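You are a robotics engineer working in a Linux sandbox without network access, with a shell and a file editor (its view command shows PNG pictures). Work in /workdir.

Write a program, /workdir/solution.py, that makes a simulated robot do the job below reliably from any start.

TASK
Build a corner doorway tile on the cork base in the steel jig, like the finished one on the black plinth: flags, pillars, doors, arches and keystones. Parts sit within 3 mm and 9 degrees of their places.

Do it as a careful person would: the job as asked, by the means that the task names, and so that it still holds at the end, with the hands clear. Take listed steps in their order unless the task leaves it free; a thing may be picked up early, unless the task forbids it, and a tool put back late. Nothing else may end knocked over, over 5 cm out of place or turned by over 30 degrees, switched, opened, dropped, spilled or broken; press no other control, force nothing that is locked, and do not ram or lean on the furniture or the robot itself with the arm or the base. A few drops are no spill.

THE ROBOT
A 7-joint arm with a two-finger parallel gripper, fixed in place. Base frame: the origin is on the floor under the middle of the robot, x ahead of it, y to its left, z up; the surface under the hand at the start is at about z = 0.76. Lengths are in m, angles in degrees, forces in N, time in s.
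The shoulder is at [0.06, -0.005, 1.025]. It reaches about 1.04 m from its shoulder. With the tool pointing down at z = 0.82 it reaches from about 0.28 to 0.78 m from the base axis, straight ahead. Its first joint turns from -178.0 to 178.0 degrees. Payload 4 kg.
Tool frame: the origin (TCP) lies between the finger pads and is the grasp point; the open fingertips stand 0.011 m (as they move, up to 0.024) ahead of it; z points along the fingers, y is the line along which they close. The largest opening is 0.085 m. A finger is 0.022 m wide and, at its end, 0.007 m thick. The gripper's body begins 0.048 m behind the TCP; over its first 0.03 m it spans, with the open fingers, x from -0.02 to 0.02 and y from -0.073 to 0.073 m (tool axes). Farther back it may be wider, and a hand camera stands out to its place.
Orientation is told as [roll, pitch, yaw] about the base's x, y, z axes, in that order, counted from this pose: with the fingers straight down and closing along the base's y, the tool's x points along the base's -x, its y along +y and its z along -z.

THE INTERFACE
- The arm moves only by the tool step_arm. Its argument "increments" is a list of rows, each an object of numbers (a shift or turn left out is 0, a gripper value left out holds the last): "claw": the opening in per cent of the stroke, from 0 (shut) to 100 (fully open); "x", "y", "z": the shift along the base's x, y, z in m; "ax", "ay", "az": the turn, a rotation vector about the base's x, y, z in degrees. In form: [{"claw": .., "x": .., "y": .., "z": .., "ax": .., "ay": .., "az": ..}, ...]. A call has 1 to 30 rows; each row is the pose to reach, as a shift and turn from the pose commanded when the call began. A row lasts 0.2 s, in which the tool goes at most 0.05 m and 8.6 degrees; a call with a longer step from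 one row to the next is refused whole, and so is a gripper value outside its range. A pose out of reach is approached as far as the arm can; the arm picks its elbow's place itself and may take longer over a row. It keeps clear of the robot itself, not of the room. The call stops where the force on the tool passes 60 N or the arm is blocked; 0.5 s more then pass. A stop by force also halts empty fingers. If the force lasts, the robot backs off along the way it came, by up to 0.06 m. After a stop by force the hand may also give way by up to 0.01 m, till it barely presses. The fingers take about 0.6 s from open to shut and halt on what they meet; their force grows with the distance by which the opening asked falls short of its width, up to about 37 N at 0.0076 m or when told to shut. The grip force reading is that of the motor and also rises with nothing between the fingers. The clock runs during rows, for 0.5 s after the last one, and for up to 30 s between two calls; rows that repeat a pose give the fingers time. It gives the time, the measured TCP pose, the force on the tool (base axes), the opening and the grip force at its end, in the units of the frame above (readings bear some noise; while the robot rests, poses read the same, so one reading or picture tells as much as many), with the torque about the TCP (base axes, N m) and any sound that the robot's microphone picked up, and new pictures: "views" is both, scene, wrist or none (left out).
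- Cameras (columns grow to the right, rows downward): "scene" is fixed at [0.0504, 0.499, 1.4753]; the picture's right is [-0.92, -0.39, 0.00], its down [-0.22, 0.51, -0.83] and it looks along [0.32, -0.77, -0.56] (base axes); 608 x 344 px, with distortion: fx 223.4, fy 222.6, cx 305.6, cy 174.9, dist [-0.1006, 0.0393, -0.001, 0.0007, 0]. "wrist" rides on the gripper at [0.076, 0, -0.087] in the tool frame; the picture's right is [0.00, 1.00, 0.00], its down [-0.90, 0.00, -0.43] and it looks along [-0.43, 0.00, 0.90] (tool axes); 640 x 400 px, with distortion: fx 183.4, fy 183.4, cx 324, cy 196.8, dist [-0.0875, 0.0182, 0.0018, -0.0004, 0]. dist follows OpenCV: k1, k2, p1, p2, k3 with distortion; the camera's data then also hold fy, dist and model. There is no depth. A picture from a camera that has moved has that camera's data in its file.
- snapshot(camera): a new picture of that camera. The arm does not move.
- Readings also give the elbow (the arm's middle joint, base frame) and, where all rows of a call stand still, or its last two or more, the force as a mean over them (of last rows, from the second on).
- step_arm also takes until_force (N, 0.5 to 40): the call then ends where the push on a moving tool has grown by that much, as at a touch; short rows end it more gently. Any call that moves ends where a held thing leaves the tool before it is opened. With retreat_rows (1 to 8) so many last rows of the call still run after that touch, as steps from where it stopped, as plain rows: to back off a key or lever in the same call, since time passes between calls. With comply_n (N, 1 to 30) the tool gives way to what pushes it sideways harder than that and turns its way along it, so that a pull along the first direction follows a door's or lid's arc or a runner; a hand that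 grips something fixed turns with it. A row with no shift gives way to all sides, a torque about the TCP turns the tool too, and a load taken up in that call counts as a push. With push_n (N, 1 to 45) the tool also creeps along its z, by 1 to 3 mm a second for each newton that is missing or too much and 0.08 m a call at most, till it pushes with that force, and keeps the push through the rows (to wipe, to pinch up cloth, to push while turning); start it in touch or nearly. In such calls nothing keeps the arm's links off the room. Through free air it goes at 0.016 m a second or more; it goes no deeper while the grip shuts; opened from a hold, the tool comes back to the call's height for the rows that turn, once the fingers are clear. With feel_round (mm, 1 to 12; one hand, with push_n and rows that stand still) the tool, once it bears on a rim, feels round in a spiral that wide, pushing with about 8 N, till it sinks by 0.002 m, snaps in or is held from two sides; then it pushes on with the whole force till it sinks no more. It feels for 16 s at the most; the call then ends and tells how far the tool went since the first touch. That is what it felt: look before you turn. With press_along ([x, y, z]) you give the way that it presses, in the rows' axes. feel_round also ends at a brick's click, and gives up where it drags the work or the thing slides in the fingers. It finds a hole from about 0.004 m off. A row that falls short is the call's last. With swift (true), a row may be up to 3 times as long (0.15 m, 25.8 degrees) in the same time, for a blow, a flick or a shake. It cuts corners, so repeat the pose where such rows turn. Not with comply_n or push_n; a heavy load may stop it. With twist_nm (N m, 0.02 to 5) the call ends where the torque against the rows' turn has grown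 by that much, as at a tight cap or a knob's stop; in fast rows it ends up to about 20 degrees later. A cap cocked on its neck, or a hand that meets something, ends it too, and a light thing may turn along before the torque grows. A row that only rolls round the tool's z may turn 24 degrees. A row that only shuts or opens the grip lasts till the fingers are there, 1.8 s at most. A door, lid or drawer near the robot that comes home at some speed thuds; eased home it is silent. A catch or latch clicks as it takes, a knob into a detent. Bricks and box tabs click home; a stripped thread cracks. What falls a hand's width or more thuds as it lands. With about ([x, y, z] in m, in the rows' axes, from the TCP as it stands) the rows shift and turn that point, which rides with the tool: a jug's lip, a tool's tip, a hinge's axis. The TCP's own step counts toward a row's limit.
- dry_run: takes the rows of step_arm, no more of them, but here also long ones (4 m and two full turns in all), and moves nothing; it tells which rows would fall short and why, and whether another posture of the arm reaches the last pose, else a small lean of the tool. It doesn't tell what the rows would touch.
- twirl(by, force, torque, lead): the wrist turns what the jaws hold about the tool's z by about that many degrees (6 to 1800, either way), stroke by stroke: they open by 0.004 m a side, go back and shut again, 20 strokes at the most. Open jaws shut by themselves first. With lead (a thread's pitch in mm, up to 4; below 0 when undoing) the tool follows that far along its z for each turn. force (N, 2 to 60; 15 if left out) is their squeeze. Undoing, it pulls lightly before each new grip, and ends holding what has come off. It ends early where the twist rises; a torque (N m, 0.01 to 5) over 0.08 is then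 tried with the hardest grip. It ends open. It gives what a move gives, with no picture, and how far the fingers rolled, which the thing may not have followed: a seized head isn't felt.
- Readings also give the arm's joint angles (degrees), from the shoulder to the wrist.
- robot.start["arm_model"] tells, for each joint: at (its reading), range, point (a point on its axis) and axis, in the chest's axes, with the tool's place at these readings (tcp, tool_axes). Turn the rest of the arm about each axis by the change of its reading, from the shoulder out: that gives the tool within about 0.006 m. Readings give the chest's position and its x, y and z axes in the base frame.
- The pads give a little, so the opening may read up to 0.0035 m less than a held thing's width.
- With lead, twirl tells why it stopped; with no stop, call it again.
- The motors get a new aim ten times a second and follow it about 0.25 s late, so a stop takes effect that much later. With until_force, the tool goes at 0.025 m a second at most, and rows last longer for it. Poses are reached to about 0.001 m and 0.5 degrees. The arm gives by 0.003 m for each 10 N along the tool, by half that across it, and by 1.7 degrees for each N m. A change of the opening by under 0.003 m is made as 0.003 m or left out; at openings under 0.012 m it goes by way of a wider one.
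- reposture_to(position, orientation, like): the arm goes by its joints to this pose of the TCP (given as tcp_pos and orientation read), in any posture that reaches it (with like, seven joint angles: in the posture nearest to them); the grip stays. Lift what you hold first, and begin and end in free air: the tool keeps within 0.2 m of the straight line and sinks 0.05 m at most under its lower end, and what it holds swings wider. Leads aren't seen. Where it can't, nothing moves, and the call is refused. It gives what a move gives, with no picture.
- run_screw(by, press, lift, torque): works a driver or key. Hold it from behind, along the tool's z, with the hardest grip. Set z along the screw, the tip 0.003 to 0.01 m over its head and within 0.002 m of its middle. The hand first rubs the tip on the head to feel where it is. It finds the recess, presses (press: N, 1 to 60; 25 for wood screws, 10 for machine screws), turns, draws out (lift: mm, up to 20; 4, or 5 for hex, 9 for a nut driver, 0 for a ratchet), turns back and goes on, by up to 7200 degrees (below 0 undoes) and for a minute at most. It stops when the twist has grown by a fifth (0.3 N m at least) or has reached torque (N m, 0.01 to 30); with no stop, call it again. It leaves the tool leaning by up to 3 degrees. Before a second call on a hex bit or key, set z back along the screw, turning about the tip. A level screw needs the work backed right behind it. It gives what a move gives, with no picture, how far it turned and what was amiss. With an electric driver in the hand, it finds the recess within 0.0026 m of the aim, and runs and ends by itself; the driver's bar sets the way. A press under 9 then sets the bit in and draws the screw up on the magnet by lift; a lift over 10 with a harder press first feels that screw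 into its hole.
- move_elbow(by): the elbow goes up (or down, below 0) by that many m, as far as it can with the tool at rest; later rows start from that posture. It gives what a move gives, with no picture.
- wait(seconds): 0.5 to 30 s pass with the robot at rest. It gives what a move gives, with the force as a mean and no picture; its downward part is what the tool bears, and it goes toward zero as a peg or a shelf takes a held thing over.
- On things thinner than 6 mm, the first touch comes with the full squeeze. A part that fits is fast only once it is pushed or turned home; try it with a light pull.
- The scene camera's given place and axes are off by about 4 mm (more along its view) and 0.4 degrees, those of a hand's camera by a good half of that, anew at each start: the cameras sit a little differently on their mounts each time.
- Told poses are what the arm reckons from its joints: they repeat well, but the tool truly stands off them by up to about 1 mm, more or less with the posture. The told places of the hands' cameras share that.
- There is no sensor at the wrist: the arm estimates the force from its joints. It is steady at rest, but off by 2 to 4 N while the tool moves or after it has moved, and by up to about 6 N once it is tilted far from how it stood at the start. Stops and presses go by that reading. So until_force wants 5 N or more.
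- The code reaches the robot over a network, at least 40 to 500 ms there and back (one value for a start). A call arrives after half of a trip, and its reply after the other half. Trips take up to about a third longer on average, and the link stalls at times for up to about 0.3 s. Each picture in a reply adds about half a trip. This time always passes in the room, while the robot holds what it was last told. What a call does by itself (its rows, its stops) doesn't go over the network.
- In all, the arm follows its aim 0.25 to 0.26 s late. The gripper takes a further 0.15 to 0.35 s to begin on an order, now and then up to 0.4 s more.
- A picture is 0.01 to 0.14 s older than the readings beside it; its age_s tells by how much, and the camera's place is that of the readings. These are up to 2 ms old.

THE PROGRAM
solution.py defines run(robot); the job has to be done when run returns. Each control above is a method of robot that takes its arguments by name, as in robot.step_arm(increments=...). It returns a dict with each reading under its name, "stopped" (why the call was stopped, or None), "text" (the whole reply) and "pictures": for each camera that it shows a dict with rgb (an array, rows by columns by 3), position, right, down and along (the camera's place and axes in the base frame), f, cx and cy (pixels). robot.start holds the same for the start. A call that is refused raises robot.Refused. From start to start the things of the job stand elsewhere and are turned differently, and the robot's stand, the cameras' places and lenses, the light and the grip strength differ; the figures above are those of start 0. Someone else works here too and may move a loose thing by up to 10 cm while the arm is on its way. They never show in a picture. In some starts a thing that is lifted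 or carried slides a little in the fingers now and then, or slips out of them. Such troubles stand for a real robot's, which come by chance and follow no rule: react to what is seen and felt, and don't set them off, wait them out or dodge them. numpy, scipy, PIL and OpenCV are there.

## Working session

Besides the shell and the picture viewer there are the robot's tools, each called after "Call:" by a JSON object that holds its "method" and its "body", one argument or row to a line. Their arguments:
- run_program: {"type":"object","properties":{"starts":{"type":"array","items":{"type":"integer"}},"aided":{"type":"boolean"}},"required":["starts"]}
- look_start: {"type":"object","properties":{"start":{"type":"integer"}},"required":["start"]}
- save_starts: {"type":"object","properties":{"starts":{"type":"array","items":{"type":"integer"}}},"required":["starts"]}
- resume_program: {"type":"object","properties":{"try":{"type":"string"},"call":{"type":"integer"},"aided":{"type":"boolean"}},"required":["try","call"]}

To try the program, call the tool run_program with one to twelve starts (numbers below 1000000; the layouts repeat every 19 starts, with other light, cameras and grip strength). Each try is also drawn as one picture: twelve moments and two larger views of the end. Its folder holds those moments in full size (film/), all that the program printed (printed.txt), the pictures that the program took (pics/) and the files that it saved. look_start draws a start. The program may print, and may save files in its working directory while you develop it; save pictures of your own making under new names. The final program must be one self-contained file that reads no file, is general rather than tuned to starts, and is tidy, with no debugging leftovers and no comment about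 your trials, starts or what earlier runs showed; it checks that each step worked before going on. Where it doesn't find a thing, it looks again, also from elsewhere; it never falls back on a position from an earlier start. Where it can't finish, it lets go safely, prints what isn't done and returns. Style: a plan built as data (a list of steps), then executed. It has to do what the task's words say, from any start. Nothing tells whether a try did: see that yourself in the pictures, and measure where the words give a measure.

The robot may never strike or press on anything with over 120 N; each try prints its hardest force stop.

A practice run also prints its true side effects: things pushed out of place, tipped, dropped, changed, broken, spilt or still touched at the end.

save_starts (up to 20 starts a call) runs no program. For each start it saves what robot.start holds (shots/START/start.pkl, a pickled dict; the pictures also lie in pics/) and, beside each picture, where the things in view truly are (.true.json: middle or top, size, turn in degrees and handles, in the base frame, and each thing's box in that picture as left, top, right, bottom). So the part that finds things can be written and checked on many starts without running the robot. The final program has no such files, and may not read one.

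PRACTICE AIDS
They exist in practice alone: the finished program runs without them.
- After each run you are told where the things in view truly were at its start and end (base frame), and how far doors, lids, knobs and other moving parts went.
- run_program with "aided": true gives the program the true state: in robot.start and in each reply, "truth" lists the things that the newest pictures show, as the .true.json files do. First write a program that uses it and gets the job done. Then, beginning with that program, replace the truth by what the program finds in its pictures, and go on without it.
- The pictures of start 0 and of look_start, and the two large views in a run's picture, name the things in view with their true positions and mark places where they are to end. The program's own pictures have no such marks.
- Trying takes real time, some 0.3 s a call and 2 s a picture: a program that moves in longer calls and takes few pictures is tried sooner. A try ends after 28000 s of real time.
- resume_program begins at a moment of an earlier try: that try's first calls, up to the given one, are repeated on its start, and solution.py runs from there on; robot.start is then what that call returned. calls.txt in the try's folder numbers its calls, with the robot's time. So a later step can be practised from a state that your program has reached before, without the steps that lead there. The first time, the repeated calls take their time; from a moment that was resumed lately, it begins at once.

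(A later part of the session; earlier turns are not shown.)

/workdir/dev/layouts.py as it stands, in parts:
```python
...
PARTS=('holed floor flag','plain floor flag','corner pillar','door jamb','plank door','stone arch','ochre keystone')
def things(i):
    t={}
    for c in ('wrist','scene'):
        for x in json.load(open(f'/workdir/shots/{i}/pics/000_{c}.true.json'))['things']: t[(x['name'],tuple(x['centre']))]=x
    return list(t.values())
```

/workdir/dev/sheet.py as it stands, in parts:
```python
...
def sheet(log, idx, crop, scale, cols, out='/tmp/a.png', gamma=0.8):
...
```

```bash
cd /workdir && ls -la . dev runs shots | head -100 && cat dev/base.py
```

```text
.:
total 36
drwxr-xr-x  7 agent agent 4096 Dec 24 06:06 .
drwxr-xr-x 22 root  root  4096 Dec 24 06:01 ..
drwxr-xr-x  2 agent agent 4096 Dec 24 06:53 dev
drwxr-xr-x  2 agent agent 4096 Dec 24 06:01 pics
drwxr-xr-x 16 agent agent 4096 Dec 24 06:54 runs
drwxr-xr-x 21 agent agent 4096 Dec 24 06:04 shots
-rw-r--r--  1 agent agent 6716 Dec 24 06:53 solution.py
drwxr-xr-x  3 agent agent 4096 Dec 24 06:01 start0

dev:
total 56
drwxr-xr-x 2 agent agent 4096 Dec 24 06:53 .
drwxr-xr-x 7 agent agent 4096 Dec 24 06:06 ..
-rw-r--r-- 1 agent agent 2837 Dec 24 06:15 base.py
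-rw-r--r-- 1 agent agent  782 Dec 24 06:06 ex1.py
-rw-r--r-- 1 agent agent 1193 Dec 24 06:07 ex2.py
-rw-r--r-- 1 agent agent 1535 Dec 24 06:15 ex3.py
-rw-r--r-- 1 agent agent 3782 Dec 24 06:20 ex4.py
-rw-r--r-- 1 agent agent 2151 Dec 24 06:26 ex5.py
-rw-r--r-- 1 agent agent 2691 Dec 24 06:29 ex6.py
-rw-r--r-- 1 agent agent 5313 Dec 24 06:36 ex7.py
-rw-r--r-- 1 agent agent 3879 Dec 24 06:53 ex8.py
-rw-r--r-- 1 agent agent  358 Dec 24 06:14 layouts.py
-rw-r--r-- 1 agent agent 3432 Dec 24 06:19 sheet.py

runs:
total 64
drwxr-xr-x 16 agent agent 4096 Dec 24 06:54 .
drwxr-xr-x  7 agent agent 4096 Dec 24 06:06 ..
drwxr-xr-x  3 agent agent 4096 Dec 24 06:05 002_start2
drwxr-xr-x  4 agent agent 4096 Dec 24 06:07 003_start12
drwxr-xr-x  4 agent agent 4096 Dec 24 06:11 004_start12
drwxr-xr-x  4 agent agent 4096 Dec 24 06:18 005_start12
drwxr-xr-x  4 agent agent 4096 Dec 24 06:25 006_start12
drwxr-xr-x  4 agent agent 4096 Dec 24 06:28 007_start0
drwxr-xr-x  4 agent agent 4096 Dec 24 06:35 008_start0
drwxr-xr-x  4 agent agent 4096 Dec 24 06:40 009_start1
drwxr-xr-x  4 agent agent 4096 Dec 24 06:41 009_start10
drwxr-xr-x  4 agent agent 4096 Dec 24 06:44 009_start3
drwxr-xr-x  4 agent agent 4096 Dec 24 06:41 009_start4
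drwxr-xr-x  4 agent agent 4096 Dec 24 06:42 009_start6
drwxr-xr-x  4 agent agent 4096 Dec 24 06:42 009_start8
drwxr-xr-x  4 agent agent 4096 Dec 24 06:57 010_start0

shots:
total 84
drwxr-xr-x 21 agent agent 4096 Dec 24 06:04 .
drwxr-xr-x  7 agent agent 4096 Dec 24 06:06 ..
drwxr-xr-x  3 agent agent 4096 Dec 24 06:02 0
drwxr-xr-x  3 agent agent 4096 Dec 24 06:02 1
drwxr-xr-x  3 agent agent 4096 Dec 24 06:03 10
drwxr-xr-x  3 agent agent 4096 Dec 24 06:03 11
drwxr-xr-x  3 agent agent 4096 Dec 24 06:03 12
drwxr-xr-x  3 agent agent 4096 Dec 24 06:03 13
drwxr-xr-x  3 agent agent 4096 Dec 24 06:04 14
drwxr-xr-x  3 agent agent 4096 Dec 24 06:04 15
drwxr-xr-x  3 agent agent 4096 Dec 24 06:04 16
drwxr-xr-x  3 agent agent 4096 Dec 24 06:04 17
drwxr-xr-x  3 agent agent 4096 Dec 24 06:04 18
drwxr-xr-x  3 agent agent 4096 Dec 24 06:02 2
drwxr-xr-x  3 agent agent 4096 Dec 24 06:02 3
drwxr-xr-x  3 agent agent 4096 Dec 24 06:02 4
drwxr-xr-x  3 agent agent 4096 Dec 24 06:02 5
drwxr-xr-x  3 agent agent 4096 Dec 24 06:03 6
drwxr-xr-x  3 agent agent 4096 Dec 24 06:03 7
drwxr-xr-x  3 agent agent 4096 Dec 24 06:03 8
drwxr-xr-x  3 agent agent 4096 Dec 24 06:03 9
import numpy as np, cv2, pickle, math, time
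from scipy.spatial.transform import Rotation as Rot

DOWN = np.diag([-1.0, 1.0, -1.0])
SHOULDER = np.array([0.06, 0.0, 1.025])

def rotv(v):
    return Rot.from_rotvec(v, degrees=True).as_matrix()

def rz(deg):
    return rotv([0, 0, deg])

def wrap(a, period=360.0):
    return (a + period / 2) % period - period / 2

def azimuth(p):
    return math.degrees(math.atan2(p[1] - SHOULDER[1], p[0] - SHOULDER[0]))

def tool(yaw, tilt=0.0):
    return rz(yaw) @ DOWN @ rotv([0, -tilt, 0])

def polar(p, R):
    axis = np.cross([0, 0, -1.0], R[:, 2]); s = np.linalg.norm(axis)
    lean = axis / s * math.degrees(math.atan2(s, -R[2, 2])) if s > 1e-9 else np.zeros(3)
    flat = rotv(-lean) @ R @ DOWN
    az = azimuth(p)
    roll = wrap(math.degrees(math.atan2(flat[1, 0], flat[0, 0])) - az - 180)
    return np.r_[az, np.hypot(*(p - SHOULDER)[:2]), p[2], roll, rz(-az) @ lean]

def unpolar(c):
    return SHOULDER * [1, 1, 0] + rz(c[0]) @ [c[1], 0, c[2]], rz(c[0]) @ rotv(c[4:]) @ rz(c[3] + 180) @ DOWN

def turn_between(A, B):
    return Rot.from_matrix(B @ A.T).as_rotvec(degrees=True)

class Arm:
    def __init__(s, robot):
        s.r = robot; s.log = []; s.take(robot.start)
    def take(s, r):
        s.last = r
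        s.p = np.array(r['tcp_pos'], float); s.R = Rot.from_euler('xyz', r['orientation'], degrees=True).as_matrix() @ DOWN
        return r
    def follow(s, way, claw=None, **kw):
        while way:
            part, way = way[:20], way[20:]
            rows = []
            for q, R in part:
                row = dict(zip(('x', 'y', 'z', 'ax', 'ay', 'az'), map(float, np.r_[q - s.p, turn_between(s.R, R)])))
                if claw is not None: row['claw'] = float(claw)
                rows.append(row)
            s.take(s.r.step_arm(increments=rows, **kw))
            if s.last['stopped']: break
        return s.last
    def go(s, p, R=None, step=0.04, **kw):
        p = np.array(p, float); R = s.R if R is None else R
        a, b = polar(s.p, s.R), polar(p, R)
        n = 1
        while True:
            way = [unpolar(a + (b - a) * k / n) for k in range(n + 1)]
            if all(np.linalg.norm(v[0] - u[0]) <= step and np.linalg.norm(turn_between(u[1], v[1])) <= 7.5 for u, v in zip(way, way[1:])): break
            n += 1
        return s.follow(way[1:], **kw)
    def grip(s, claw, n=1):
        return s.take(s.r.step_arm(increments=[{'claw': float(claw)}] * n))
    def snap(s, tag=''):
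        r = s.r.snapshot(camera='wrist')
        s.log.append(dict(tag=tag, pic=r['pictures']['wrist'], truth=r.get('truth'), last={k: v for k, v in s.last.items() if k not in ('pictures',)}))
        return r
    def save(s, name='log.pkl'):
        pickle.dump(s.log, open(name, 'wb'))

def tcp_for_camera(cam, R):
    return np.array(cam) - R @ [0.076, 0, -0.087]
```

```bash
cd /workdir && cat dev/ex7.py && cat dev/sheet.py && cat dev/layouts.py
```

```text
TABLE = 0.76
def tip_ahead(width):
    return 0.011 + math.sqrt(0.05715**2 - (width / 2 - 0.005)**2) - 0.0431 - 0.001

CORK = 0.772
PLAN = [('plain floor flag', 19, -19, 0, 0, (0, 90), 37, 1.5, (0, 0)),
        ('holed floor flag', 19, 19, 0, -90, (0,), 37, 1.5, (-8, 0)),
        ('holed floor flag', -19, -19, 0, 90, (90,), 37, 1.5, (0, 8)),
        ('holed floor flag', -19, 19, 0, 0, (0,), 37, 4.0, (-8, 0)),
        ('corner pillar', -28.5, 28.5, 9, 0, (0, 90), 19, 45, (0, 0)),
        ('door jamb', 28.5, 28.5, 9, 0, (0,), 19, 22, (0, 0)),
        ('door jamb', -28.5, -28.5, 9, -90, (0,), 19, 22, (0, 0)),
        ('plank door', 0, 28.5, 9, 0, (0,), 6, 34, (0, 0)),
        ('plank door', -28.5, 0, 9, -90, (0,), 6, 34, (0, 0)),
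        ('stone arch', 8, 28.5, 57, 0, (0,), 19, 8, (8, 0)),
        ('stone arch', -28.5, -8, 57, -90, (0,), 19, 8, (8, 0)),
        ('ochre keystone', 0, 28.5, 73, 0, (0,), 21, 4, (0, 0)),
        ('ochre keystone', -28.5, 0, 73, -90, (0,), 21, 4, (0, 0))]

def run(robot):
    a = Arm(robot)
    T = list(robot.start['truth'])
    c = np.mean([t['centre'] for t in T if t['name'] in [p[0] for p in PLAN]], 0)
    R = tool(azimuth(c) + 180)
    a.go([a.p[0], a.p[1], 1.0]); a.go(np.r_[c[:2] * 0.9, 0.98], R); a.snap()
    jig = [t for t in a.log[-1]['truth'] + T if t['name'] == 'steel tile jig'][0]
    J = np.array(jig['centre'][:2] + [CORK]); jy = jig['yaw']
    print('jig', J, jy)
    def fine(p, R, tol=0.0005):
        for k in range(3):
            a.go(p, R)
            if np.linalg.norm((a.p - p)[:2]) < tol or a.last['stopped']: break
    def near(name, p, src=None):
        c = [t for t in (src or a.log[-1]['truth']) if t['name'] == name]
        if c: return min(c, key=lambda t: np.linalg.norm(np.array(t['centre']) - p))
    state = {}
    take = a.take
    def spy(r):
        take(r)
        if 'sound' in r: print('      sound', r['sound'], a.last['time_s'])
        if state.get('name'):
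            t = near(state['name'], a.p, r.get('truth'))
            if t:
                rel = a.R.T @ (np.array(t['centre']) - a.p) * 1000
                if 'rel' in state and (np.linalg.norm(rel - state['rel']) > 1.7 or abs(t['tilt'] - state['tilt']) > 2):
                    print('      EVENT', state['phase'], r['time_s'], 'held', round(r['time_s'] - state['t0'], 1), (rel - state['rel']).round(0), t['centre'], t['yaw'], t['tilt'], r['grip_width'], r['stopped'], r['tcp_pos'])
                state.update(rel=rel, tilt=t['tilt'])
        return r
    a.take = spy
    for name, x, y, z, yaw, axes, w, tip, gx in PLAN:
        t = [t for t in T if t['name'] == name][0]; T.remove(t)
        c = np.array(t['centre']); goal = J + rz(jy) @ [x, y, z] / 1000; gy = jy + yaw
        if np.hypot(c[0] - .06, c[1]) > 0.715: print(name, 'too far'); continue
        opts = [g + k for g in axes for k in (0, 180)]
        g = min(opts, key=lambda g: max(abs(wrap(t['yaw'] + g - azimuth(c) - 180)), abs(wrap(gy + g - azimuth(goal) - 180))))
        R = tool(t['yaw'] + g)
        a.go([a.p[0], a.p[1], 0.89]); a.go([c[0], c[1], 0.89], R, claw=(w + 14) / 0.85)
        a.snap(name + ' above'); t = near(name, c)
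        if np.linalg.norm(c - t['centre']) > 0.002: print('      MOVED', c, t['centre'], t['yaw'], t['tilt'])
        c = np.array(t['centre']); R = tool(t['yaw'] + g)
        off = np.array([gx[0] / 1000, gx[1] / 1000, tip / 1000 + tip_ahead(w / 1000)])
        p = np.r_[c[:2], t['foot_top_z'][0]] + rz(t['yaw']) @ off
        a.go(p * [1, 1, 0] + [0, 0, 0.89], R); a.go(p + [0, 0, 0.02], R); fine(p, R)
        state.clear(); state.update(name=name, phase='grip', t0=a.last['time_s'])
        a.grip(0)
        print(name, a.last['grip_width'], a.last['gripper_force'], end=' ')
        off = rz(-t['yaw']) @ (a.p - np.r_[c[:2], t['foot_top_z'][0]]); off[1 if g % 180 == 0 else 0] = 0
        hz = 0.862 + off[2]
        state['phase'] = 'lift'; a.go([a.p[0], a.p[1], hz], R)
        q = goal + rz(gy) @ off; R2 = tool(gy + g)
        state['phase'] = 'carry'; a.go([q[0], q[1], hz], R2)
        if a.last['grip_width'] < w / 1000 - 0.003:
            a.snap('lost'); print('LOST', [(t['centre'], t['yaw'], t['tilt']) for t in a.log[-1]['truth'] if t['name'] == name]); state.clear(); a.grip(50); continue
        lift = {'plain floor flag': 0.008, 'holed floor flag': 0.024, 'corner pillar': 0.015, 'door jamb': 0.015, 'plank door': 0.079, 'stone arch': 0.031, 'ochre keystone': 0.016}[name]
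        state['phase'] = 'hover'; fine(q + [0, 0, lift], R2)
        state['phase'] = 'insert'
        a.go([a.p[0], a.p[1], q[2] - 0.003], step=0.005, until_force=6)
        print('down', (R2.T @ (a.p - q) * 1000).round(1), end=' ')
        if a.p[2] > q[2] + (0.006 if tip == 4.0 and 'flag' in name else 0.0015):
            t0 = a.last['time_s']
            a.take(robot.step_arm(increments=[{}] * 2, push_n=8, feel_round=1.5))
            print('feel', (R2.T @ (a.p - q) * 1000).round(1), round(a.last['time_s'] - t0, 1), end=' ')
        nm = state.pop('name'); 
        a.grip((w + 8) / 0.85)
        a.go(a.p + [0, 0, 0.04])
        t = near(name, goal + [0, 0, 0.01], a.last['truth']); print('->', (rz(-jy) @ (np.array(t['centre'][:2] + t['foot_top_z'][:1]) - goal) * 1000).round(0), wrap(t['yaw'] - gy), t['tilt'])
    a.go([a.p[0], a.p[1], 0.95])
import pickle,sys,cv2,numpy as np
def sheet(log, idx, crop, scale, cols, out='/tmp/a.png', gamma=0.8):
    ims=[]
    for i in idx:
        im=log[i]['pic']['rgb'][crop[1]:crop[3],crop[0]:crop[2],::-1]
        im=(255*(im/255.)**gamma).astype(np.uint8)
        im=cv2.resize(im,None,fx=scale,fy=scale,interpolation=cv2.INTER_CUBIC)
        cv2.putText(im,f"{i} {log[i]['tag']}",(5,18),0,0.6,(0,255,255),1)
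        ims.append(im)
    while len(ims)%cols: ims.append(ims[0]*0)
    cv2.imwrite(out,np.vstack([np.hstack(ims[k:k+cols]) for k in range(0,len(ims),cols)]))
def proj(pic,P):
    P=np.atleast_2d(P)-pic['position']
    x=P@pic['right'];y=P@pic['down'];z=P@pic['along']
    x=x/z;y=y/z;k1,k2,p1,p2,k3=pic['dist'];r=x*x+y*y;g=1+k1*r+k2*r*r
    return np.stack([pic['cx']+pic['f']*(x*g+2*p1*x*y+p2*(r+2*x*x)),pic['cy']+pic['fy']*(y*g+p1*(r+2*y*y)+2*p2*x*y)],-1)
def virt(pic,P,half,n,upv=None):
    """undistorted virtual view centred on P, half-size in m"""
    P=np.array(P);d=P-pic['position'];d/=np.linalg.norm(d)
    r=pic['right']-d*(pic['right']@d);r/=np.linalg.norm(r);dn=np.cross(d,r)
    if abs(d[2])<0.9: r=-r;dn=-dn
    g=np.linspace(-half,half,n);X,Y=np.meshgrid(g,g)
    uv=proj(pic,P+X.reshape(-1,1)*r+Y.reshape(-1,1)*dn).reshape(n,n,2).astype(np.float32)
    return cv2.remap(pic['rgb'],uv[...,0],uv[...,1],cv2.INTER_LANCZOS4)[...,::-1].copy()
def sheet2(log,idx,P,half,n,cols,out='/tmp/a.png',gamma=0.8):
    ims=[]
    for i in idx:
        im=(255*(virt(log[i]['pic'],P,half,n)/255.)**gamma).astype(np.uint8)
        cv2.putText(im,f"{i} {log[i]['tag']}",(5,18),0,0.6,(0,255,255),1);ims.append(im)
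    while len(ims)%cols: ims.append(ims[0]*0)
    cv2.imwrite(out,np.vstack([np.hstack(ims[k:k+cols]) for k in range(0,len(ims),cols)]))
def ortho(pic,c,yaw,z,half,n):
    g=np.linspace(-half,half,n);X,Y=np.meshgrid(g,-g);a=np.radians(yaw)
    P=np.stack([c[0]+np.cos(a)*X-np.sin(a)*Y,c[1]+np.sin(a)*X+np.cos(a)*Y,z+0*X],-1).reshape(-1,3)
    uv=proj(pic,P).reshape(n,n,2).astype(np.float32)
    return cv2.remap(pic['rgb'],uv[...,0],uv[...,1],cv2.INTER_LANCZOS4)[...,::-1].copy()
def tile(ims,cols,out):
    ims=list(ims)
    while len(ims)%cols: ims.append(ims[0]*0)
    cv2.imwrite(out,np.vstack([np.hstack(ims[k:k+cols]) for k in range(0,len(ims),cols)]))
def ticks(im,half,step=0.005):
    n=im.shape[0]
    for v in np.arange(-int(half/step),int(half/step)+1)*step:
        p=int(round((v+half)/(2*half)*(n-1)));L=12 if abs(v)<1e-9 else 5
        for a,b in (((p,0),(p,L)),((p,n-L),(p,n)),((0,p),(L,p)),((n-L,p),(n,p))): cv2.line(im,a,b,(0,0,255),1)
    return im
def plane(pic,o,u,v,hu,hv,ppm):
    X,Y=np.meshgrid(np.arange(-hu,hu+1e-9,1/ppm),-np.arange(-hv,hv+1e-9,1/ppm))
    P=np.array(o)+X.reshape(-1,1)*u+Y.reshape(-1,1)*v
    uv=proj(pic,P).reshape(*X.shape,2).astype(np.float32)
    im=cv2.remap(pic['rgb'],uv[...,0],uv[...,1],cv2.INTER_LANCZOS4)[...,::-1].copy()
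    return im
def grid(im,ppm,step=0.01):
    h,w=im.shape[:2];o=im.copy()
    for k in range(-20,21):
        cv2.line(o,(int(round((w-1)/2+k*step*ppm)),0),(int(round((w-1)/2+k*step*ppm)),h),(0,0,255) if k==0 else (255,255,0),1)
        cv2.line(o,(0,int(round((h-1)/2+k*step*ppm))),(w,int(round((h-1)/2+k*step*ppm))),(0,0,255) if k==0 else (255,255,0),1)
    return cv2.addWeighted(im,.65,o,.35,0)
def axes(yaw):
    a=np.radians(yaw);return np.array([np.cos(a),np.sin(a),0]),np.array([-np.sin(a),np.cos(a),0]),np.array([0,0,1.])
import json,pickle,numpy as np
PARTS=('holed floor flag','plain floor flag','corner pillar','door jamb','plank door','stone arch','ochre keystone')
def things(i):
    t={}
    for c in ('wrist','scene'):
        for x in json.load(open(f'/workdir/shots/{i}/pics/000_{c}.true.json'))['things']: t[(x['name'],tuple(x['centre']))]=x
    return list(t.values())
```

View /workdir/start0/pics/000_wrist.png

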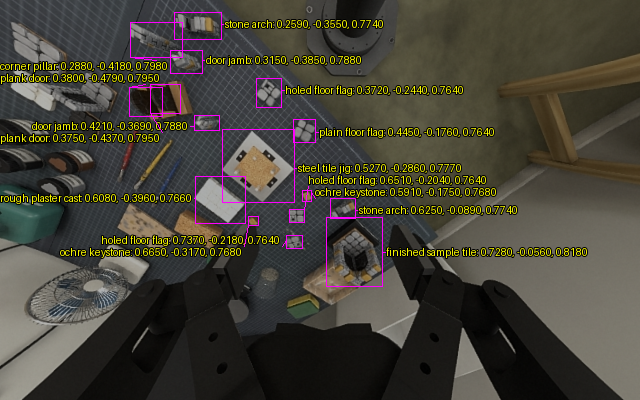

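View /workdir/start0/pics/000_scene.png

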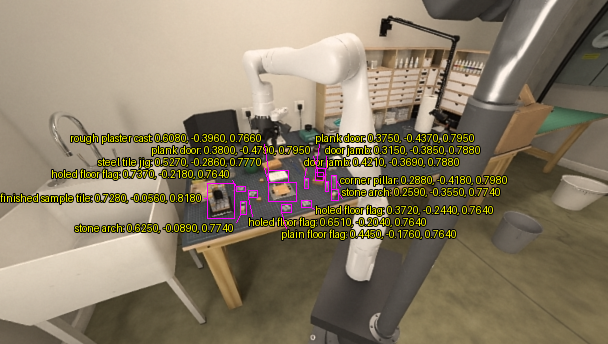

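```bash
cd /workdir && python3 -c "
import sys; sys.path.insert(0,'dev')
from layouts import *
for i in range(19):
    T=things(i)
    j=[t for t in T if t['name']=='steel tile jig']
    P=[t for t in T if t['name'] in PARTS]
    import pickle
    s=pickle.load(open(f'shots/{i}/start.pkl','rb'))
    print(i,'tcp',s['tcp_pos'],s['orientation'],'jig',j[0]['centre'] if j else None,j[0]['yaw'] if j else None,len(P))
    if j:
        J=np.array(j[0]['centre']);a=np.radians(j[0]['yaw']);R=np.array([[np.cos(a),np.sin(a)],[-np.sin(a),np.cos(a)]])
        print('    ',[(t['name'].split()[-1][:4],)+tuple((R@(np.array(t['centre'])-J)[:2]*1000).round().astype(int).tolist()) for t in P])
"; ls runs/005_start12 runs/006_start12; cat shots/0/pics/000_wrist.true.json | head -60
```

```text
0 tcp [0.4769, -0.1336, 1.0839] [0.0, 0.0, 0.1] jig [0.527, -0.286, 0.777] -135.0 13
     [('flag', -197, 100), ('flag', 80, -139), ('flag', -146, 30), ('flag', -20, -136), ('pill', 262, -76), ('jamb', 134, -16), ('jamb', 220, -80), ('door', 240, 33), ('door', 214, -1), ('arch', -209, -70), ('arch', 238, -141), ('keys', -124, -33), ('keys', -76, 120)]
1 tcp [0.4455, 0.1139, 1.0372] [0.0, 0.0, 0.0] jig None None 13
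2 tcp [0.2714, -0.3386, 1.002] [0.0, 0.0, 0.0] jig [0.12, -0.525, 0.777] 180.0 13
     [('flag', -236, 87), ('flag', -86, 123), ('flag', -174, -46), ('flag', -12, -117), ('pill', 306, -108), ('jamb', 107, 14), ('jamb', -104, 2), ('door', 224, -20), ('door', 218, -61), ('arch', 119, -127), ('arch', 52, -133), ('keys', -95, 63), ('keys', -178, 27)]
3 tcp [0.4765, 0.1652, 1.051] [0.0, 0.0, 0.0] jig None None 13
4 tcp [0.2443, -0.4029, 1.0801] [0.0, 0.0, 0.0] jig [0.491, -0.322, 0.777] -135.0 13
     [('flag', -209, 120), ('flag', -192, 24), ('flag', -167, -52), ('flag', -231, -110), ('pill', -127, -116), ('jamb', 103, -146), ('jamb', 291, -1), ('door', 193, -9), ('door', 210, -47), ('arch', 320, -70), ('arch', 216, -132), ('keys', -8, -157), ('keys', -81, 133)]
5 tcp [-0.0951, -0.4499, 1.033] [-0.1, -0.1, -0.1] jig None None 13
6 tcp [0.0656, -0.3701, 1.0893] [0.0, 0.0, 0.1] jig [0.27, -0.525, 0.777] -180.0 13
     [('flag', -158, -139), ('flag', 55, -124), ('flag', -10, -134), ('flag', -90, -117), ('pill', -159, 37), ('jamb', 357, -119), ('jamb', -88, -27), ('door', 227, 25), ('door', 220, -16), ('arch', 181, -88), ('arch', 165, -136), ('keys', -221, -21), ('keys', -96, -174)]
7 tcp [0.0817, -0.4359, 1.0833] [0.1, -0.1, 0.0] jig [0.22, -0.525, 0.777] -180.0 13
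     [('flag', -110, -78), ('flag', -108, 90), ('flag', -44, -119), ('flag', -183, 21), ('pill', 266, 65), ('jamb', -184, -123), ('jamb', 18, -117), ('door', 247, -16), ('door', 229, -54), ('arch', 138, -82), ('arch', 147, -3), ('keys', 85, -100), ('keys', -227, 131)]
8 tcp [0.1091, -0.4465, 1.007] [0.0, 0.0, 0.0] jig None None 13
9 tcp [0.4709, -0.2711, 1.0591] [0.0, 0.0, 0.0] jig None None 13
10 tcp [0.1716, -0.4263, 1.0587] [0.0, 0.0, 0.0] jig [0.22, -0.525, 0.777] -180.0 13
     [('flag', 122, -21), ('flag', -194, -122), ('flag', -110, 115), ('flag', 64, -115), ('pill', -65, -120), ('jamb', 263, -49), ('jamb', -121, -60), ('door', 208, 45), ('door', 209, 3), ('arch', -175, -48), ('arch', 373, -94), ('keys', 56, -165), ('keys', 10, -159)]
11 tcp [0.3546, -0.2856, 1.1005] [0.0, 0.0, 0.0] jig [0.527, -0.357, 0.777] -135.0 13
     [('flag', -88, -153), ('flag', 22, -128), ('flag', -125, 43), ('flag', -238, 83), ('pill', -173, 100), ('jamb', 140, -62), ('jamb', 240, -109), ('door', 228, 35), ('door', 209, -3), ('arch', 385, 1), ('arch', 320, -117), ('keys', 165, -123), ('keys', -35, -153)]
12 tcp [0.5241, -0.144, 1.0347] [0.0, 0.0, 0.1] jig [0.421, -0.251, 0.777] -135.0 13
     [('flag', 160, -132), ('flag', 37, -126), ('flag', -125, -115), ('flag', -104, 73), ('pill', 107, -105), ('jamb', 306, -6), ('jamb', -59, -93), ('door', 226, 1), ('door', 217, -40), ('arch', 136, -4), ('arch', -194, -120), ('keys', -182, -3), ('keys', -205, 91)]
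13 tcp [0.1635, -0.3384, 1.0969] [0.0, 0.1, -0.1] jig None None 13
14 tcp [0.0137, -0.3753, 1.0818] [0.2, 0.0, 0.3] jig [0.22, -0.525, 0.777] 180.0 13
     [('flag', -220, 134), ('flag', -207, -77), ('flag', -129, -112), ('flag', -126, -14), ('pill', -101, 69), ('jamb', 19, -164), ('jamb', 42, -114), ('door', 264, 18), ('door', 278, -21), ('arch', 167, -56), ('arch', 267, -137), ('keys', -11, -105), ('keys', -284, -121)]
15 tcp [0.4475, 0.1048, 1.1064] [-0.1, -0.1, 0.1] jig None None 13
16 tcp [0.3125, -0.3533, 1.0181] [0.1, 0.0, 0.0] jig [0.22, -0.575, 0.777] 180.0 13
     [('flag', -16, -157), ('flag', -157, 86), ('flag', -251, 82), ('flag', -174, -158), ('pill', 94, -106), ('jamb', 335, -135), ('jamb', 144, 74), ('door', 278, 6), ('door', 285, -35), ('arch', -121, -92), ('arch', 164, -109), ('keys', -200, 29), ('keys', -247, -165)]
17 tcp [0.1604, -0.4434, 1.0499] [0.0, 0.0, 0.0] jig [0.27, -0.475, 0.777] 180.0 13
     [('flag', -137, -115), ('flag', -173, 129), ('flag', 67, -135), ('flag', -127, -18), ('pill', 262, -130), ('jamb', -136, -181), ('jamb', -153, 31), ('door', 196, 14), ('door', 199, -28), ('arch', 106, -47), ('arch', 281, -65), ('keys', -66, -136), ('keys', -198, -66)]
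18 tcp [0.2646, -0.3767, 1.033] [0.0, -0.1, 0.0] jig None None 13
runs/005_start12:
calls.txt
film
film.png
log.pkl
pics
printed.txt
solution.py

runs/006_start12:
calls.txt
film
film.png
log.pkl
pics
printed.txt
solution.py
{"time_s": 0.0, "things": [{"name": "holed floor flag", "centre": [0.737, -0.218, 0.764], "size": [0.037, 0.037, 0.009], "yaw": -71.0, "tilt": 0, "foot_top_z": [0.76, 0.769], "box": [286, 235, 302, 248]}, {"name": "holed floor flag", "centre": [0.372, -0.244, 0.764], "size": [0.037, 0.037, 0.009], "yaw": 50.0, "tilt": 0, "foot_top_z": [0.76, 0.769], "box": [256, 78, 281, 107]}, {"name": "holed floor flag", "centre": [0.651, -0.204, 0.764], "size": [0.037, 0.037, 0.009], "yaw": -179.0, "tilt": 0, "foot_top_z": [0.76, 0.769], "box": [289, 209, 304, 222]}, {"name": "plain floor flag", "centre": [0.445, -0.176, 0.764], "size": [0.037, 0.037, 0.009], "yaw": -29.0, "tilt": 0, "foot_top_z": [0.76, 0.769], "box": [293, 119, 315, 142]}, {"name": "corner pillar", "centre": [0.288, -0.418, 0.798], "size": [0.019, 0.019, 0.076], "yaw": 59.0, "tilt": 0, "foot_top_z": [0.76, 0.836], "box": [130, 22, 182, 57]}, {"name": "door jamb", "centre": [0.421, -0.369, 0.788], "size": [0.019, 0.019, 0.056], "yaw": -46.0, "tilt": 0, "foot_top_z": [0.76, 0.816], "box": [194, 115, 219, 130]}, {"name": "door jamb", "centre": [0.315, -0.385, 0.788], "size": [0.019, 0.019, 0.056], "yaw": 18.0, "tilt": 0, "foot_top_z": [0.76, 0.816], "box": [170, 50, 202, 73]}, {"name": "plank door", "centre": [0.38, -0.479, 0.795], "size": [0.044, 0.006, 0.06], "yaw": -174.0, "tilt": 0, "foot_top_z": [0.765, 0.825], "box": [129, 87, 162, 116]}, {"name": "plank door", "centre": [0.375, -0.437, 0.795], "size": [0.044, 0.006, 0.06], "yaw": -174.0, "tilt": 0, "foot_top_z": [0.765, 0.825], "box": [150,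 84, 180, 113]}, {"name": "stone arch", "centre": [0.625, -0.089, 0.774], "size": [0.06, 0.019, 0.028], "yaw": 121.0, "tilt": 0, "foot_top_z": [0.76, 0.788], "box": [330, 198, 355, 218]}, {"name": "stone arch", "centre": [0.259, -0.355, 0.774], "size": [0.06, 0.019, 0.028], "yaw": 82.0, "tilt": 0, "foot_top_z": [0.76, 0.788], "box": [174, 12, 221, 39]}, {"name": "ochre keystone", "centre": [0.591, -0.175, 0.768], "size": [0.018, 0.021, 0.017], "yaw": -66.0, "tilt": 0, "foot_top_z": [0.76, 0.777], "box": [302, 190, 311, 201]}, {"name": "ochre keystone", "centre": [0.665, -0.317, 0.768], "size": [0.018, 0.021, 0.017], "yaw": -60.0, "tilt": 0, "foot_top_z": [0.76, 0.777], "box": [248, 216, 258, 225]}, {"name": "steel tile jig", "centre": [0.527, -0.286, 0.777], "size": [0.12, 0.12, 0.033], "yaw": -135.0, "tilt": 0, "foot_top_z": [0.76, 0.793], "box": [222, 129, 294, 202]}, {"name": "finished sample tile", "centre": [0.728, -0.056, 0.818], "size": [0.104, 0.104, 0.115], "yaw": -135.0, "tilt": 0, "foot_top_z": [0.76, 0.875], "box": [326, 217, 382, 286]}, {"name": "rough plaster cast", "centre": [0.608, -0.396, 0.766], "size": [0.102, 0.076, 0.013], "yaw": -135.0, "tilt": 0, "foot_top_z": [0.76, 0.773], "box": [195, 176, 245, 223]}]}
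```

```bash
cd /workdir && cat > /tmp/v.py <<'E'
import sys; sys.path.insert(0,'dev')
from sheet import *
log=pickle.load(open('runs/005_start12/log.pkl','rb'))
for i,l in enumerate(log): print(i,l['tag'],np.round(l['pic']['position'],3),np.round(l['pic']['along'],2))
sheet(log,[0,4,5,7],(0,0,640,400),1.2,2)
log=pickle.load(open('runs/006_start12/log.pkl','rb'))
print([(i,l['tag']) for i,l in enumerate(log)])
E
python3 /tmp/v.py
```

```text
0 jig 135 0.95 [ 0.421 -0.251  0.949] [-0.31  0.31 -0.9 ]
1 jig 135 0.99 [ 0.421 -0.25   0.99 ] [-0.3   0.31 -0.9 ]
2 jig 45 0.95 [ 0.422 -0.251  0.95 ] [ 0.3   0.31 -0.9 ]
3 jig 45 0.99 [ 0.42  -0.251  0.99 ] [ 0.31  0.3  -0.9 ]
4 jig 0 0.95 [ 0.422 -0.251  0.95 ] [ 0.43  0.   -0.9 ]
5 jig 135 0.95 [ 0.421 -0.25   0.95 ] [-0.3  0.3 -0.9]
6 jig 135 0.99 [ 0.422 -0.251  0.99 ] [-0.3  0.3 -0.9]
7 jig 225 0.95 [ 0.422 -0.251  0.949] [-0.31 -0.31 -0.9 ]
8 jig 225 0.99 [ 0.421 -0.25   0.99 ] [-0.31 -0.31 -0.9 ]
9 jig 300 0.95 [ 0.421 -0.251  0.95 ] [ 0.21 -0.37 -0.9 ]
10 jig 225 0.95 [ 0.422 -0.251  0.95 ] [-0.31 -0.31 -0.9 ]
11 jig 225 0.99 [ 0.422 -0.25   0.99 ] [-0.31 -0.31 -0.9 ]
12 door jamb [0.2, -0.463, 0.788] -70.0 [ 0.2   -0.463  0.942] [-0.38 -0.19 -0.9 ]
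13 door jamb [0.2, -0.463, 0.788] -70.0 [ 0.215 -0.51   0.941] [-0.12  0.41 -0.9 ]
14 door jamb [0.2, -0.463, 0.788] -70.0 [ 0.201 -0.463  0.942] [ 0.42  0.05 -0.9 ]
15 holed floor flag [0.215, -0.271, 0.764] 155.0 [ 0.216 -0.272  0.942] [ 0.4   0.15 -0.9 ]
16 holed floor flag [0.215, -0.271, 0.764] 155.0 [ 0.24  -0.314  0.942] [-0.21  0.37 -0.9 ]
17 holed floor flag [0.215, -0.271, 0.764] 155.0 [ 0.215 -0.27   0.942] [-0.33 -0.28 -0.9 ]
18 stone arch [0.322, -0.345, 0.774] 170.0 [ 0.32  -0.344  0.943] [-0.29 -0.32 -0.9 ]
19 stone arch [0.322, -0.345, 0.774] 170.0 [ 0.353 -0.384  0.941] [-0.27  0.34 -0.9 ]
20 stone arch [0.322, -0.345, 0.774] 170.0 [ 0.323 -0.344  0.942] [ 0.38  0.19 -0.9 ]
21 corner pillar [0.271, -0.252, 0.798] 149.0 [ 0.272 -0.251  0.942] [ 0.37  0.22 -0.9 ]
22 corner pillar [0.271, -0.252, 0.798] 149.0 [ 0.303 -0.289  0.942] [-0.28  0.33 -0.9 ]
23 corner pillar [0.271, -0.252, 0.798] 149.0 [ 0.272 -0.252  0.942] [-0.28 -0.33 -0.9 ]
24 holed floor flag [0.306, -0.188, 0.764] -94.0 [ 0.307 -0.188  0.942] [-0.2  -0.38 -0.9 ]
25 holed floor flag [0.306, -0.188, 0.764] -94.0 [ 0.346 -0.217  0.941] [-0.34  0.26 -0.9 ]
26 holed floor flag [0.306, -0.188, 0.764] -94.0 [ 0.306 -0.187  0.942] [ 0.32  0.29 -0.9 ]
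27 plain floor flag [0.546, -0.229, 0.764] -3.0 [ 0.546 -0.228  0.942] [ 0.25  0.35 -0.9 ]
28 plain floor flag [0.546, -0.229, 0.764] -3.0 [ 0.591 -0.25   0.942] [-0.39  0.18 -0.9 ]
29 plain floor flag [0.546, -0.229, 0.764] -3.0 [ 0.547 -0.228  0.941] [-0.12 -0.42 -0.9 ]
30 door jamb [0.397, -0.143, 0.788] 75.0 [ 0.398 -0.143  0.941] [-0.1  -0.42 -0.9 ]
31 door jamb [0.397, -0.143, 0.788] 75.0 [ 0.442 -0.162  0.942] [-0.39  0.16 -0.9 ]
32 door jamb [0.397, -0.143, 0.788] 75.0 [ 0.397 -0.143  0.942] [ 0.23  0.36 -0.9 ]
33 ochre keystone [0.63, -0.17, 0.768] -41.0 [ 0.63  -0.169  0.982] [ 0.19  0.38 -0.9 ]
34 ochre keystone [0.63, -0.17, 0.768] -41.0 [ 0.678 -0.184  0.941] [-0.41  0.13 -0.9 ]
35 ochre keystone [0.63, -0.17, 0.768] -41.0 [ 0.632 -0.17   0.942] [-0.05 -0.43 -0.9 ]
36 ochre keystone [0.548, -0.12, 0.768] -64.0 [ 0.548 -0.12   0.942] [-0.03 -0.43 -0.9 ]
37 ochre keystone [0.548, -0.12, 0.768] -64.0 [ 0.596 -0.131  0.982] [-0.41  0.1  -0.9 ]
38 ochre keystone [0.548, -0.12, 0.768] -64.0 [ 0.548 -0.119  0.982] [ 0.18  0.39 -0.9 ]
39 holed floor flag [0.428, -0.081, 0.764] -9.0 [ 0.429 -0.08   0.942] [ 0.16  0.39 -0.91]
40 holed floor flag [0.428, -0.081, 0.764] -9.0 [ 0.477 -0.092  0.941] [-0.43  0.09 -0.9 ]
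41 holed floor flag [0.428, -0.081, 0.764] -9.0 [ 0.428 -0.08   0.942] [-0.01 -0.43 -0.9 ]
42 stone arch [0.474, -0.029, 0.774] 137.0 [ 0.474 -0.029  0.942] [ 0.04 -0.43 -0.9 ]
43 stone arch [0.474, -0.029, 0.774] 137.0 [ 0.526 -0.03   0.941] [-0.43  0.03 -0.9 ]
44 stone arch [0.474, -0.029, 0.774] 137.0 [ 0.474 -0.028  0.942] [ 0.11  0.41 -0.9 ]
[(0, 'plain floor flag above'), (1, 'plain floor flag pre'), (2, 'plain floor flag gripped'), (3, 'plain floor flag hover'), (4, 'plain floor flag down'), (5, 'plain floor flag left'), (6, 'holed floor flag above'), (7, 'holed floor flag pre'), (8, 'holed floor flag gripped'), (9, 'holed floor flag hover'), (10, 'holed floor flag down'), (11, 'holed floor flag left'), (12, 'holed floor flag above'), (13, 'holed floor flag pre'), (14, 'holed floor flag gripped'), (15, 'holed floor flag hover'), (16, 'holed floor flag down'), (17, 'holed floor flag left'), (18, 'holed floor flag above'), (19, 'holed floor flag pre'), (20, 'holed floor flag gripped'), (21, 'holed floor flag hover'), (22, 'holed floor flag down'), (23, 'holed floor flag left'), (24, 'corner pillar above'), (25, 'corner pillar pre'), (26, 'corner pillar gripped'), (27, 'corner pillar hover'), (28, 'corner pillar down'), (29, 'corner pillar left'), (30, 'door jamb above'), (31, 'door jamb pre'), (32, 'door jamb gripped'), (33, 'door jamb hover'), (34, 'door jamb down'), (35, 'door jamb left'), (36, 'door jamb above'), (37, 'door jamb pre'), (38, 'door jamb gripped'), (39, 'door jamb hover'), (40, 'door jamb down'), (41, 'door jamb left'), (42, 'plank door above'), (43, 'plank door pre'), (44, 'plank door gripped'), (45, 'plank door hover'), (46, 'plank door down'), (47, 'plank door left'), (48, 'plank door above'), (49, 'plank door pre'), (50, 'plank door gripped'), (51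, 'plank door hover'), (52, 'plank door down'), (53, 'plank door left'), (54, 'stone arch above'), (55, 'stone arch pre'), (56, 'stone arch gripped'), (57, 'stone arch hover'), (58, 'stone arch down'), (59, 'stone arch left'), (60, 'stone arch above'), (61, 'stone arch pre'), (62, 'stone arch gripped'), (63, 'stone arch hover'), (64, 'stone arch down'), (65, 'stone arch left'), (66, 'ochre keystone above'), (67, 'ochre keystone pre'), (68, 'ochre keystone gripped'), (69, 'ochre keystone hover'), (70, 'ochre keystone down'), (71, 'ochre keystone left'), (72, 'ochre keystone above'), (73, 'ochre keystone pre'), (74, 'ochre keystone gripped'), (75, 'ochre keystone hover'), (76, 'ochre keystone down'), (77, 'ochre keystone left'), (78, 'end')]
```

View /tmp/a.png

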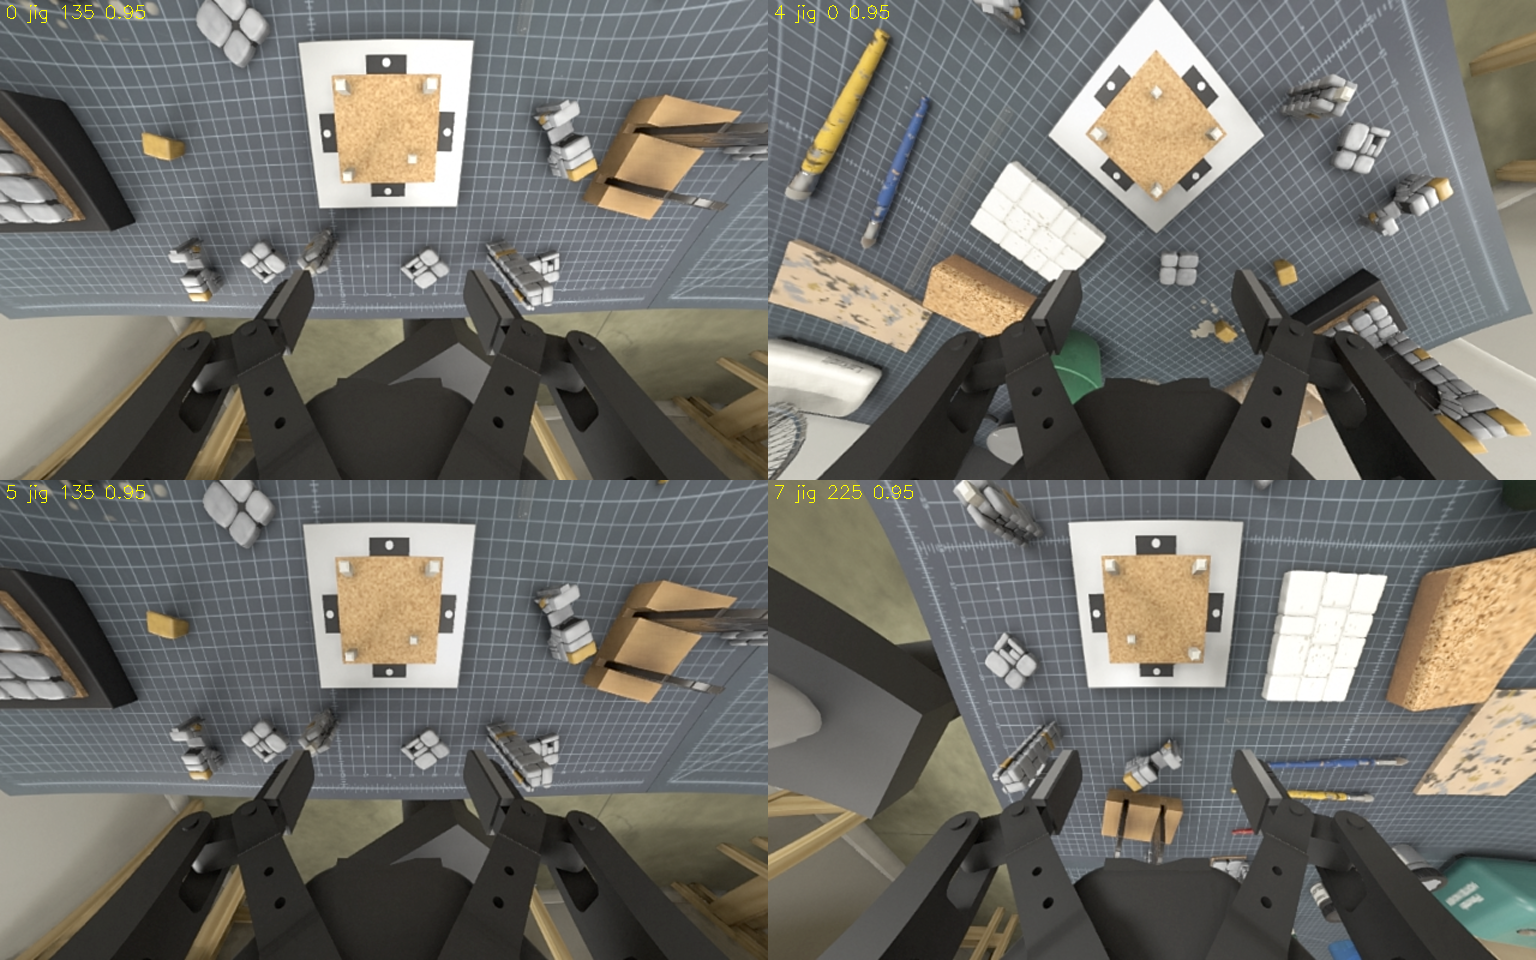

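```bash
cd /workdir && cat > /tmp/v.py <<'E'
import sys; sys.path.insert(0,'dev')
from sheet import *
log=pickle.load(open('runs/006_start12/log.pkl','rb'))
sheet(log,[7,9,11,25,27,29,31,33,35,43,45,47,55,57,59,67,69,71],(224,110,424,290),1.55,6)
E
python3 /tmp/v.py
```

```text
(no output)
```

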